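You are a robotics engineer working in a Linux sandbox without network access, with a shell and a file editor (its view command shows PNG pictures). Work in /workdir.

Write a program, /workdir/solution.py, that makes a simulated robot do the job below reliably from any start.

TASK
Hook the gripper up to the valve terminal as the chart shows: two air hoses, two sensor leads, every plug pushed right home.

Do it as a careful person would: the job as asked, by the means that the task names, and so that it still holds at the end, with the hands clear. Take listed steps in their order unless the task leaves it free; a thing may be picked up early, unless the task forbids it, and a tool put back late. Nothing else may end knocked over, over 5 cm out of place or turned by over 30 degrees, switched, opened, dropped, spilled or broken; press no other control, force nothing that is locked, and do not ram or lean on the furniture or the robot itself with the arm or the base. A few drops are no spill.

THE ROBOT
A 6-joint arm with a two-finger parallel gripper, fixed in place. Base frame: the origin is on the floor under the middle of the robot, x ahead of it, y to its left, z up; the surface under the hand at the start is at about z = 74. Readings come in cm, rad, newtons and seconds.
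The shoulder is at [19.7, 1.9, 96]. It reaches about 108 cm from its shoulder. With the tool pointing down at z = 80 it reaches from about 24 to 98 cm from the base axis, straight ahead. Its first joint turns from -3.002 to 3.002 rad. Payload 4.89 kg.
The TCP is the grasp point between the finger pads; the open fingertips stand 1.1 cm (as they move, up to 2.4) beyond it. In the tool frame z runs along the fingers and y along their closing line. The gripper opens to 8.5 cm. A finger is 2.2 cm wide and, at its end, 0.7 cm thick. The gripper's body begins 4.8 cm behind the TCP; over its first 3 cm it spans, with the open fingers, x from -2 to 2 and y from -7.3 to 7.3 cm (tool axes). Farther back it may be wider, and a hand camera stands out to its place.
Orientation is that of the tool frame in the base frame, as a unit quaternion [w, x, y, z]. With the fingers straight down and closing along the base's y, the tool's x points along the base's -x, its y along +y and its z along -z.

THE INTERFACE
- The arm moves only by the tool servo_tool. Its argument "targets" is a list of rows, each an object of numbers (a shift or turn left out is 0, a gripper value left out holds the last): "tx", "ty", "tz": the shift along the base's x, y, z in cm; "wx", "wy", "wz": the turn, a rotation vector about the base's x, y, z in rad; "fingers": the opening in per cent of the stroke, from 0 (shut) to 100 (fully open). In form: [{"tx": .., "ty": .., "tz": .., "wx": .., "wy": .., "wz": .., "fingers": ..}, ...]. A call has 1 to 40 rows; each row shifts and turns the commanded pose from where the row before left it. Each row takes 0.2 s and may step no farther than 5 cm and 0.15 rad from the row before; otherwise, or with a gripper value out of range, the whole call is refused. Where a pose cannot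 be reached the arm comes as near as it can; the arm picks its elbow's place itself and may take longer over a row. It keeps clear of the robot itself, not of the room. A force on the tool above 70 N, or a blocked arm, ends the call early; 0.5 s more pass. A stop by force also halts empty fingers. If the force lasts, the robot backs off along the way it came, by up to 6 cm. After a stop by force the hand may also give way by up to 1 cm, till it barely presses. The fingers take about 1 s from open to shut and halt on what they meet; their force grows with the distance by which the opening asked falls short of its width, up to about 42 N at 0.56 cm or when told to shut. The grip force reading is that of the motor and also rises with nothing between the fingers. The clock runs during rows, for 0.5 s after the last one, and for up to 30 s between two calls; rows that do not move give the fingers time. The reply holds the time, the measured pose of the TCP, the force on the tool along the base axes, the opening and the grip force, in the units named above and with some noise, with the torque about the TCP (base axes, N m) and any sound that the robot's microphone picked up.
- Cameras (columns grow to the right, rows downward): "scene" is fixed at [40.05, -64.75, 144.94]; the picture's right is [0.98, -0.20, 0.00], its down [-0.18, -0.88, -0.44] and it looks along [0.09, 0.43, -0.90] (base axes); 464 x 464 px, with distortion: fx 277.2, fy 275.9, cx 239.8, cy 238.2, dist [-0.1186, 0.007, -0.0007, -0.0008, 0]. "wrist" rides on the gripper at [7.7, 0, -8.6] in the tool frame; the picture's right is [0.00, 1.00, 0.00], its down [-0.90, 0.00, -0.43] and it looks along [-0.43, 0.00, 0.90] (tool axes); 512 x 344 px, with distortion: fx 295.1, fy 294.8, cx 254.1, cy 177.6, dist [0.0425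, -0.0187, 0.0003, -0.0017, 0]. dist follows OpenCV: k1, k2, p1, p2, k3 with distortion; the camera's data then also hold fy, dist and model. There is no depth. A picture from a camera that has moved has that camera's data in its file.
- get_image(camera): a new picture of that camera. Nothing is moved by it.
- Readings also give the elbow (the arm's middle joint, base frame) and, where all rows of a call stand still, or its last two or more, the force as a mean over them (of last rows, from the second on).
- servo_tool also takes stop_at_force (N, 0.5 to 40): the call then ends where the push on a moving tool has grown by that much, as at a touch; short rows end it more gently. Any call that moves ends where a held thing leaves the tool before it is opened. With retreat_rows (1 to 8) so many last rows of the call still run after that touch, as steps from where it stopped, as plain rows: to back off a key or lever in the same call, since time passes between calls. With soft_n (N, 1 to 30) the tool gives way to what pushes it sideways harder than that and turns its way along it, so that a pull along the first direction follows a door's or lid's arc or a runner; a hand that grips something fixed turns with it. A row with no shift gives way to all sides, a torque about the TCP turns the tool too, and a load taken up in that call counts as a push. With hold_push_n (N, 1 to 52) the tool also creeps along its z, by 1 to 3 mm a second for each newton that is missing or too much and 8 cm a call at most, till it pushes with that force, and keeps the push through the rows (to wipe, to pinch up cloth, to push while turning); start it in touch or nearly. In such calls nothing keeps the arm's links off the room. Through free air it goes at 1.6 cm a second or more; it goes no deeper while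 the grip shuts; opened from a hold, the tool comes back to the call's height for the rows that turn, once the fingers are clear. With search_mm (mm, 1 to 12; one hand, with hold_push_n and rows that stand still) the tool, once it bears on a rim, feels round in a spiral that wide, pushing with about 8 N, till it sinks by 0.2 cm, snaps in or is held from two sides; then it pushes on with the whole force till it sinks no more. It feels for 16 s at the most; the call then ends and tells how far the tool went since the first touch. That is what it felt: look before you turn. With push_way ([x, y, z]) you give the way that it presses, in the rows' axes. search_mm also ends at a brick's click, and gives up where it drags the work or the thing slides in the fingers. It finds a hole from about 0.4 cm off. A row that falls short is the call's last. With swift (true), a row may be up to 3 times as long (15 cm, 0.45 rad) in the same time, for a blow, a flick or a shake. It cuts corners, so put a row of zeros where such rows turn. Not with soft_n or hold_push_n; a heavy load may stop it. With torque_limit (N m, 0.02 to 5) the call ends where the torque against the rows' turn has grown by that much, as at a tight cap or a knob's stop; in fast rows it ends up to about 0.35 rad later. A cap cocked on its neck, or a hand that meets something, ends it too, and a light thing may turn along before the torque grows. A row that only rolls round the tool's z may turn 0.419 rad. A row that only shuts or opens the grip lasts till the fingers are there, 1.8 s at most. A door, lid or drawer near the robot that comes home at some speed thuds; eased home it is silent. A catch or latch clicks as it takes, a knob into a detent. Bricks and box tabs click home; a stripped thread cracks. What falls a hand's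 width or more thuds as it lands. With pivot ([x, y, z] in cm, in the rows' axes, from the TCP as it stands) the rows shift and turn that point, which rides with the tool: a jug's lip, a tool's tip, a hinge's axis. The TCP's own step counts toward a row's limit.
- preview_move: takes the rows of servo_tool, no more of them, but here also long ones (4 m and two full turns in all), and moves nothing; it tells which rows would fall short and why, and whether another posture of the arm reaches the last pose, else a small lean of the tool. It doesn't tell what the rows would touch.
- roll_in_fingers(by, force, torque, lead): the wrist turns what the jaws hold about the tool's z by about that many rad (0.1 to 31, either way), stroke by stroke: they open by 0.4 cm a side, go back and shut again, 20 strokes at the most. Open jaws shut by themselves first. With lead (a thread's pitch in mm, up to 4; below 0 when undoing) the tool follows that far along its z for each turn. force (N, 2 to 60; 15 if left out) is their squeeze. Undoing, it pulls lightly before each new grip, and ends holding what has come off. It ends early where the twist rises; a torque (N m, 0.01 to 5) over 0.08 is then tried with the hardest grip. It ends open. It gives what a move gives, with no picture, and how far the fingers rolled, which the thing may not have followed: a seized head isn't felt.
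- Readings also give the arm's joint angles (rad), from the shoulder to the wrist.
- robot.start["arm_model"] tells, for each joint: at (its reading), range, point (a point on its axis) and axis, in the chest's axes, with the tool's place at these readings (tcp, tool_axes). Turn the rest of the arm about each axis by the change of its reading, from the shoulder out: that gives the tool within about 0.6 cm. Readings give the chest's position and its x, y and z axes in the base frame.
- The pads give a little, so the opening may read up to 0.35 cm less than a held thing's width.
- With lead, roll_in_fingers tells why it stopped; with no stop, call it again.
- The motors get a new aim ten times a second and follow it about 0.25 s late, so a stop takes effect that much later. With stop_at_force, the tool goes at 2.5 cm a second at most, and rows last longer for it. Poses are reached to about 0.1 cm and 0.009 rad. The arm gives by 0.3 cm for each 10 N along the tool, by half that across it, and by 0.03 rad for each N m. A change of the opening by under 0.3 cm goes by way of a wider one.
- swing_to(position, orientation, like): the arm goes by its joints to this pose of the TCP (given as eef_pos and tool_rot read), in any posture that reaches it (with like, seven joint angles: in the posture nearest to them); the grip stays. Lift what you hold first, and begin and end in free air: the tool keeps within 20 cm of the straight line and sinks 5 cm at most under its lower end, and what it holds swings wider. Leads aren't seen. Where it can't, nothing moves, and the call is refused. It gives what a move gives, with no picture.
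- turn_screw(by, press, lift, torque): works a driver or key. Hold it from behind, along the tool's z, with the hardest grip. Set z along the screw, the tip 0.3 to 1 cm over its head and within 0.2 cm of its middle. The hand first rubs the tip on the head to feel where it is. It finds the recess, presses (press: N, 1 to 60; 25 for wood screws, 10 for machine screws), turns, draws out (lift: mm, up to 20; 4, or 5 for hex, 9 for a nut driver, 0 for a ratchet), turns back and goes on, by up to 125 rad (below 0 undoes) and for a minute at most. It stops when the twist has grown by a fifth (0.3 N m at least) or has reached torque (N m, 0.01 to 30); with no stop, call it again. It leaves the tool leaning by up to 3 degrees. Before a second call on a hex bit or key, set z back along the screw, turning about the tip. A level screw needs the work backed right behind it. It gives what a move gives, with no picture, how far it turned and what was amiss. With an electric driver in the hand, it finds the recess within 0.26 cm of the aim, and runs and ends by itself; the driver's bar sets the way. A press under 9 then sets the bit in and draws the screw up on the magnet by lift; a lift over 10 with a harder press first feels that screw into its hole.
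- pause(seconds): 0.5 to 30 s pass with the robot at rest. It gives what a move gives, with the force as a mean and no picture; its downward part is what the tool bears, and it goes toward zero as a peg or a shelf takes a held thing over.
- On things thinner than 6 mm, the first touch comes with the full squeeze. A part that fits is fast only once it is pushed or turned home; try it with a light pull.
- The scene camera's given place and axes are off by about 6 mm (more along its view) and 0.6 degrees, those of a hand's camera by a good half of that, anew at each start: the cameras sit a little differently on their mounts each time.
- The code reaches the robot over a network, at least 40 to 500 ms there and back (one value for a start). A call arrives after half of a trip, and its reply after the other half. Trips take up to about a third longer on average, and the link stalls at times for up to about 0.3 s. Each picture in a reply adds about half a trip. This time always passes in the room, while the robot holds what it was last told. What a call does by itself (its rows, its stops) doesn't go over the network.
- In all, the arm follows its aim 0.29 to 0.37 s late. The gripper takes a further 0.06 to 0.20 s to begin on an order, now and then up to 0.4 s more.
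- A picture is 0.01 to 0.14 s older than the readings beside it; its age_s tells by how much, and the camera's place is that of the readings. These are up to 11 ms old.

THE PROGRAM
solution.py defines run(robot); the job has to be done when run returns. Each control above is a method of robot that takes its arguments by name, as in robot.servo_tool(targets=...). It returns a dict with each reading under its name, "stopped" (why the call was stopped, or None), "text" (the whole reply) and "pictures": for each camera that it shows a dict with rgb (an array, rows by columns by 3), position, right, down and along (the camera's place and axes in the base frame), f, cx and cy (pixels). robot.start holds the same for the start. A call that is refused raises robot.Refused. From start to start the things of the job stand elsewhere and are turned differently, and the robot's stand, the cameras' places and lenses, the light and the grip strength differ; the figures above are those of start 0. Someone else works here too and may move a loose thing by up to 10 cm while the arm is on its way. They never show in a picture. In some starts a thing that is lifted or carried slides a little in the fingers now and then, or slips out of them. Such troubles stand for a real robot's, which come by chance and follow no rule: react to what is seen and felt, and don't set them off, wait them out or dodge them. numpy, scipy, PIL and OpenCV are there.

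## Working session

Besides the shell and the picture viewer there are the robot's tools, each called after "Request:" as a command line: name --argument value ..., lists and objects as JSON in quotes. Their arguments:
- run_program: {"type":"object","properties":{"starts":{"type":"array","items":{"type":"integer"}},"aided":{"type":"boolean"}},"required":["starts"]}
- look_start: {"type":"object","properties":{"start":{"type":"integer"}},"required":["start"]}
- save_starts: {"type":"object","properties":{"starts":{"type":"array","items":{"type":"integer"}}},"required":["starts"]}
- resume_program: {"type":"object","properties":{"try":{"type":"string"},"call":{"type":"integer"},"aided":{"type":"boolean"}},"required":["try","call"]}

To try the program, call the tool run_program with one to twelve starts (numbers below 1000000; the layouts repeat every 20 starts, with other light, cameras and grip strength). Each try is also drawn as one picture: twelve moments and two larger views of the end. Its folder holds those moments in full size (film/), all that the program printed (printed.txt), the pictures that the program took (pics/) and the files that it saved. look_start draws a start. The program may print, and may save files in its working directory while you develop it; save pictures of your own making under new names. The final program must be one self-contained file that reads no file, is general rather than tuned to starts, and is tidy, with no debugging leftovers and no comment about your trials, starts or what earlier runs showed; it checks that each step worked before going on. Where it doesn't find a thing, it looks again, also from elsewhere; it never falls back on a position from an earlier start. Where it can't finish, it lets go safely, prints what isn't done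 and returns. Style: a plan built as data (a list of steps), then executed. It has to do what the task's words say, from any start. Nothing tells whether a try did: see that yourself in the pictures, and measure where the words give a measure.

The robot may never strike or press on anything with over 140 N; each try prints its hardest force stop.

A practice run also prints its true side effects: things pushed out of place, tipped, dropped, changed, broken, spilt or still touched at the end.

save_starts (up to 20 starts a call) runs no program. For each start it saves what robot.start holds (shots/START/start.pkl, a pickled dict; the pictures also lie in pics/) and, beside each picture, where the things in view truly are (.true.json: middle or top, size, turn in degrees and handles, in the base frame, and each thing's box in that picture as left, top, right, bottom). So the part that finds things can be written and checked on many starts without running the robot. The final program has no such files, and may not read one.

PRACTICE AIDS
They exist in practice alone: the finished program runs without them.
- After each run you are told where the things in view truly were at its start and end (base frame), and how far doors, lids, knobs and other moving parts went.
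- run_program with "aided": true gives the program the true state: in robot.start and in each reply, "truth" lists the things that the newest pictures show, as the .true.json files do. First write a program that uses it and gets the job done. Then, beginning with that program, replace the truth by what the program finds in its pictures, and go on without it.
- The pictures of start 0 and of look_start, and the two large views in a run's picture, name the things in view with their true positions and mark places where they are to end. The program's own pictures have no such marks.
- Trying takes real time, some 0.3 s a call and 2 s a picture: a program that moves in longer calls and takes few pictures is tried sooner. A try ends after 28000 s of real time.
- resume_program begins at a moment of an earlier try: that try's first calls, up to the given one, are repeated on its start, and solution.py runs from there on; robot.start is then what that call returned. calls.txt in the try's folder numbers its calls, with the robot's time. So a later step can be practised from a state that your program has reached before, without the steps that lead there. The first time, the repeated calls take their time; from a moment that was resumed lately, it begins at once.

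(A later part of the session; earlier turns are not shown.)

View /workdir/runs/042_start263/film.png

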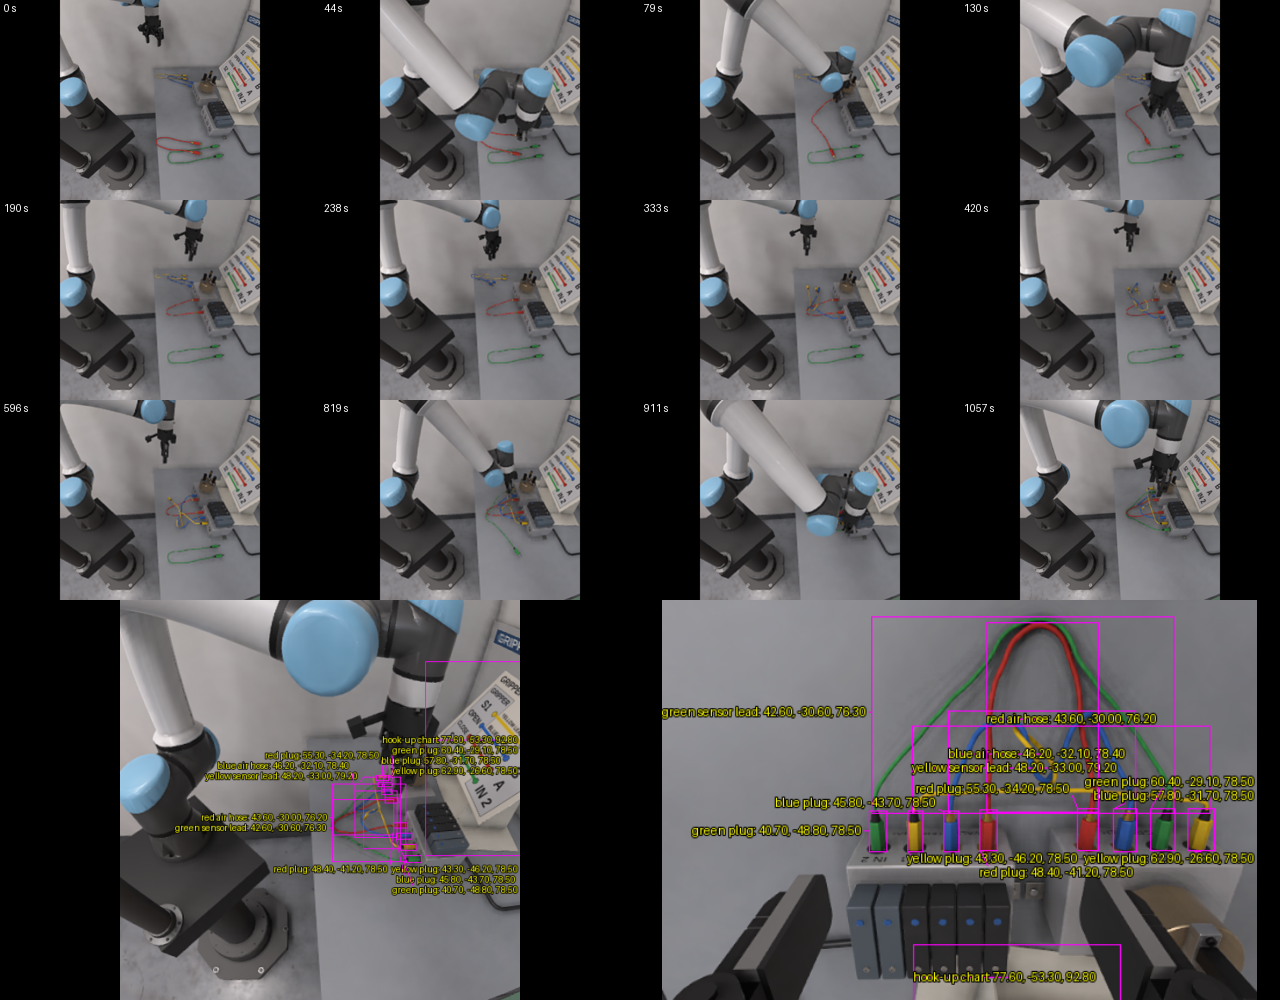

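```bash
cd /workdir; md5sum solution.py runs/04[12]_*/solution.py | awk '{print $1}' | sort | uniq -c; grep -H "trying\|not pushed\|Not done\|putting\|looking" runs/04[12]_*/printed.txt | sed 's#runs/##; s#/printed.txt##'
```

```text
     21 7cbddc5d0a1c2050d3e1b0eb38393afb
041_start261:trying again: the plug slipped out of the fingers
041_start261:trying again: the plug slipped out of the fingers
041_start268:trying again: the fingers closed on nothing
041_start268:trying again: the fingers closed on nothing
041_start269:trying again: the plug slipped out of the fingers
042_start263:trying again: the yellow lead caught on something or slipped from the fingers
042_start263:trying again: the blue lead caught on something or slipped from the fingers
042_start263:trying again: the blue plug did not lie flat, so it is laid down and taken anew
042_start263:trying again: the yellow plug did not lie flat, so it is laid down and taken anew
042_start275:trying again: the plug slipped out of the fingers
```

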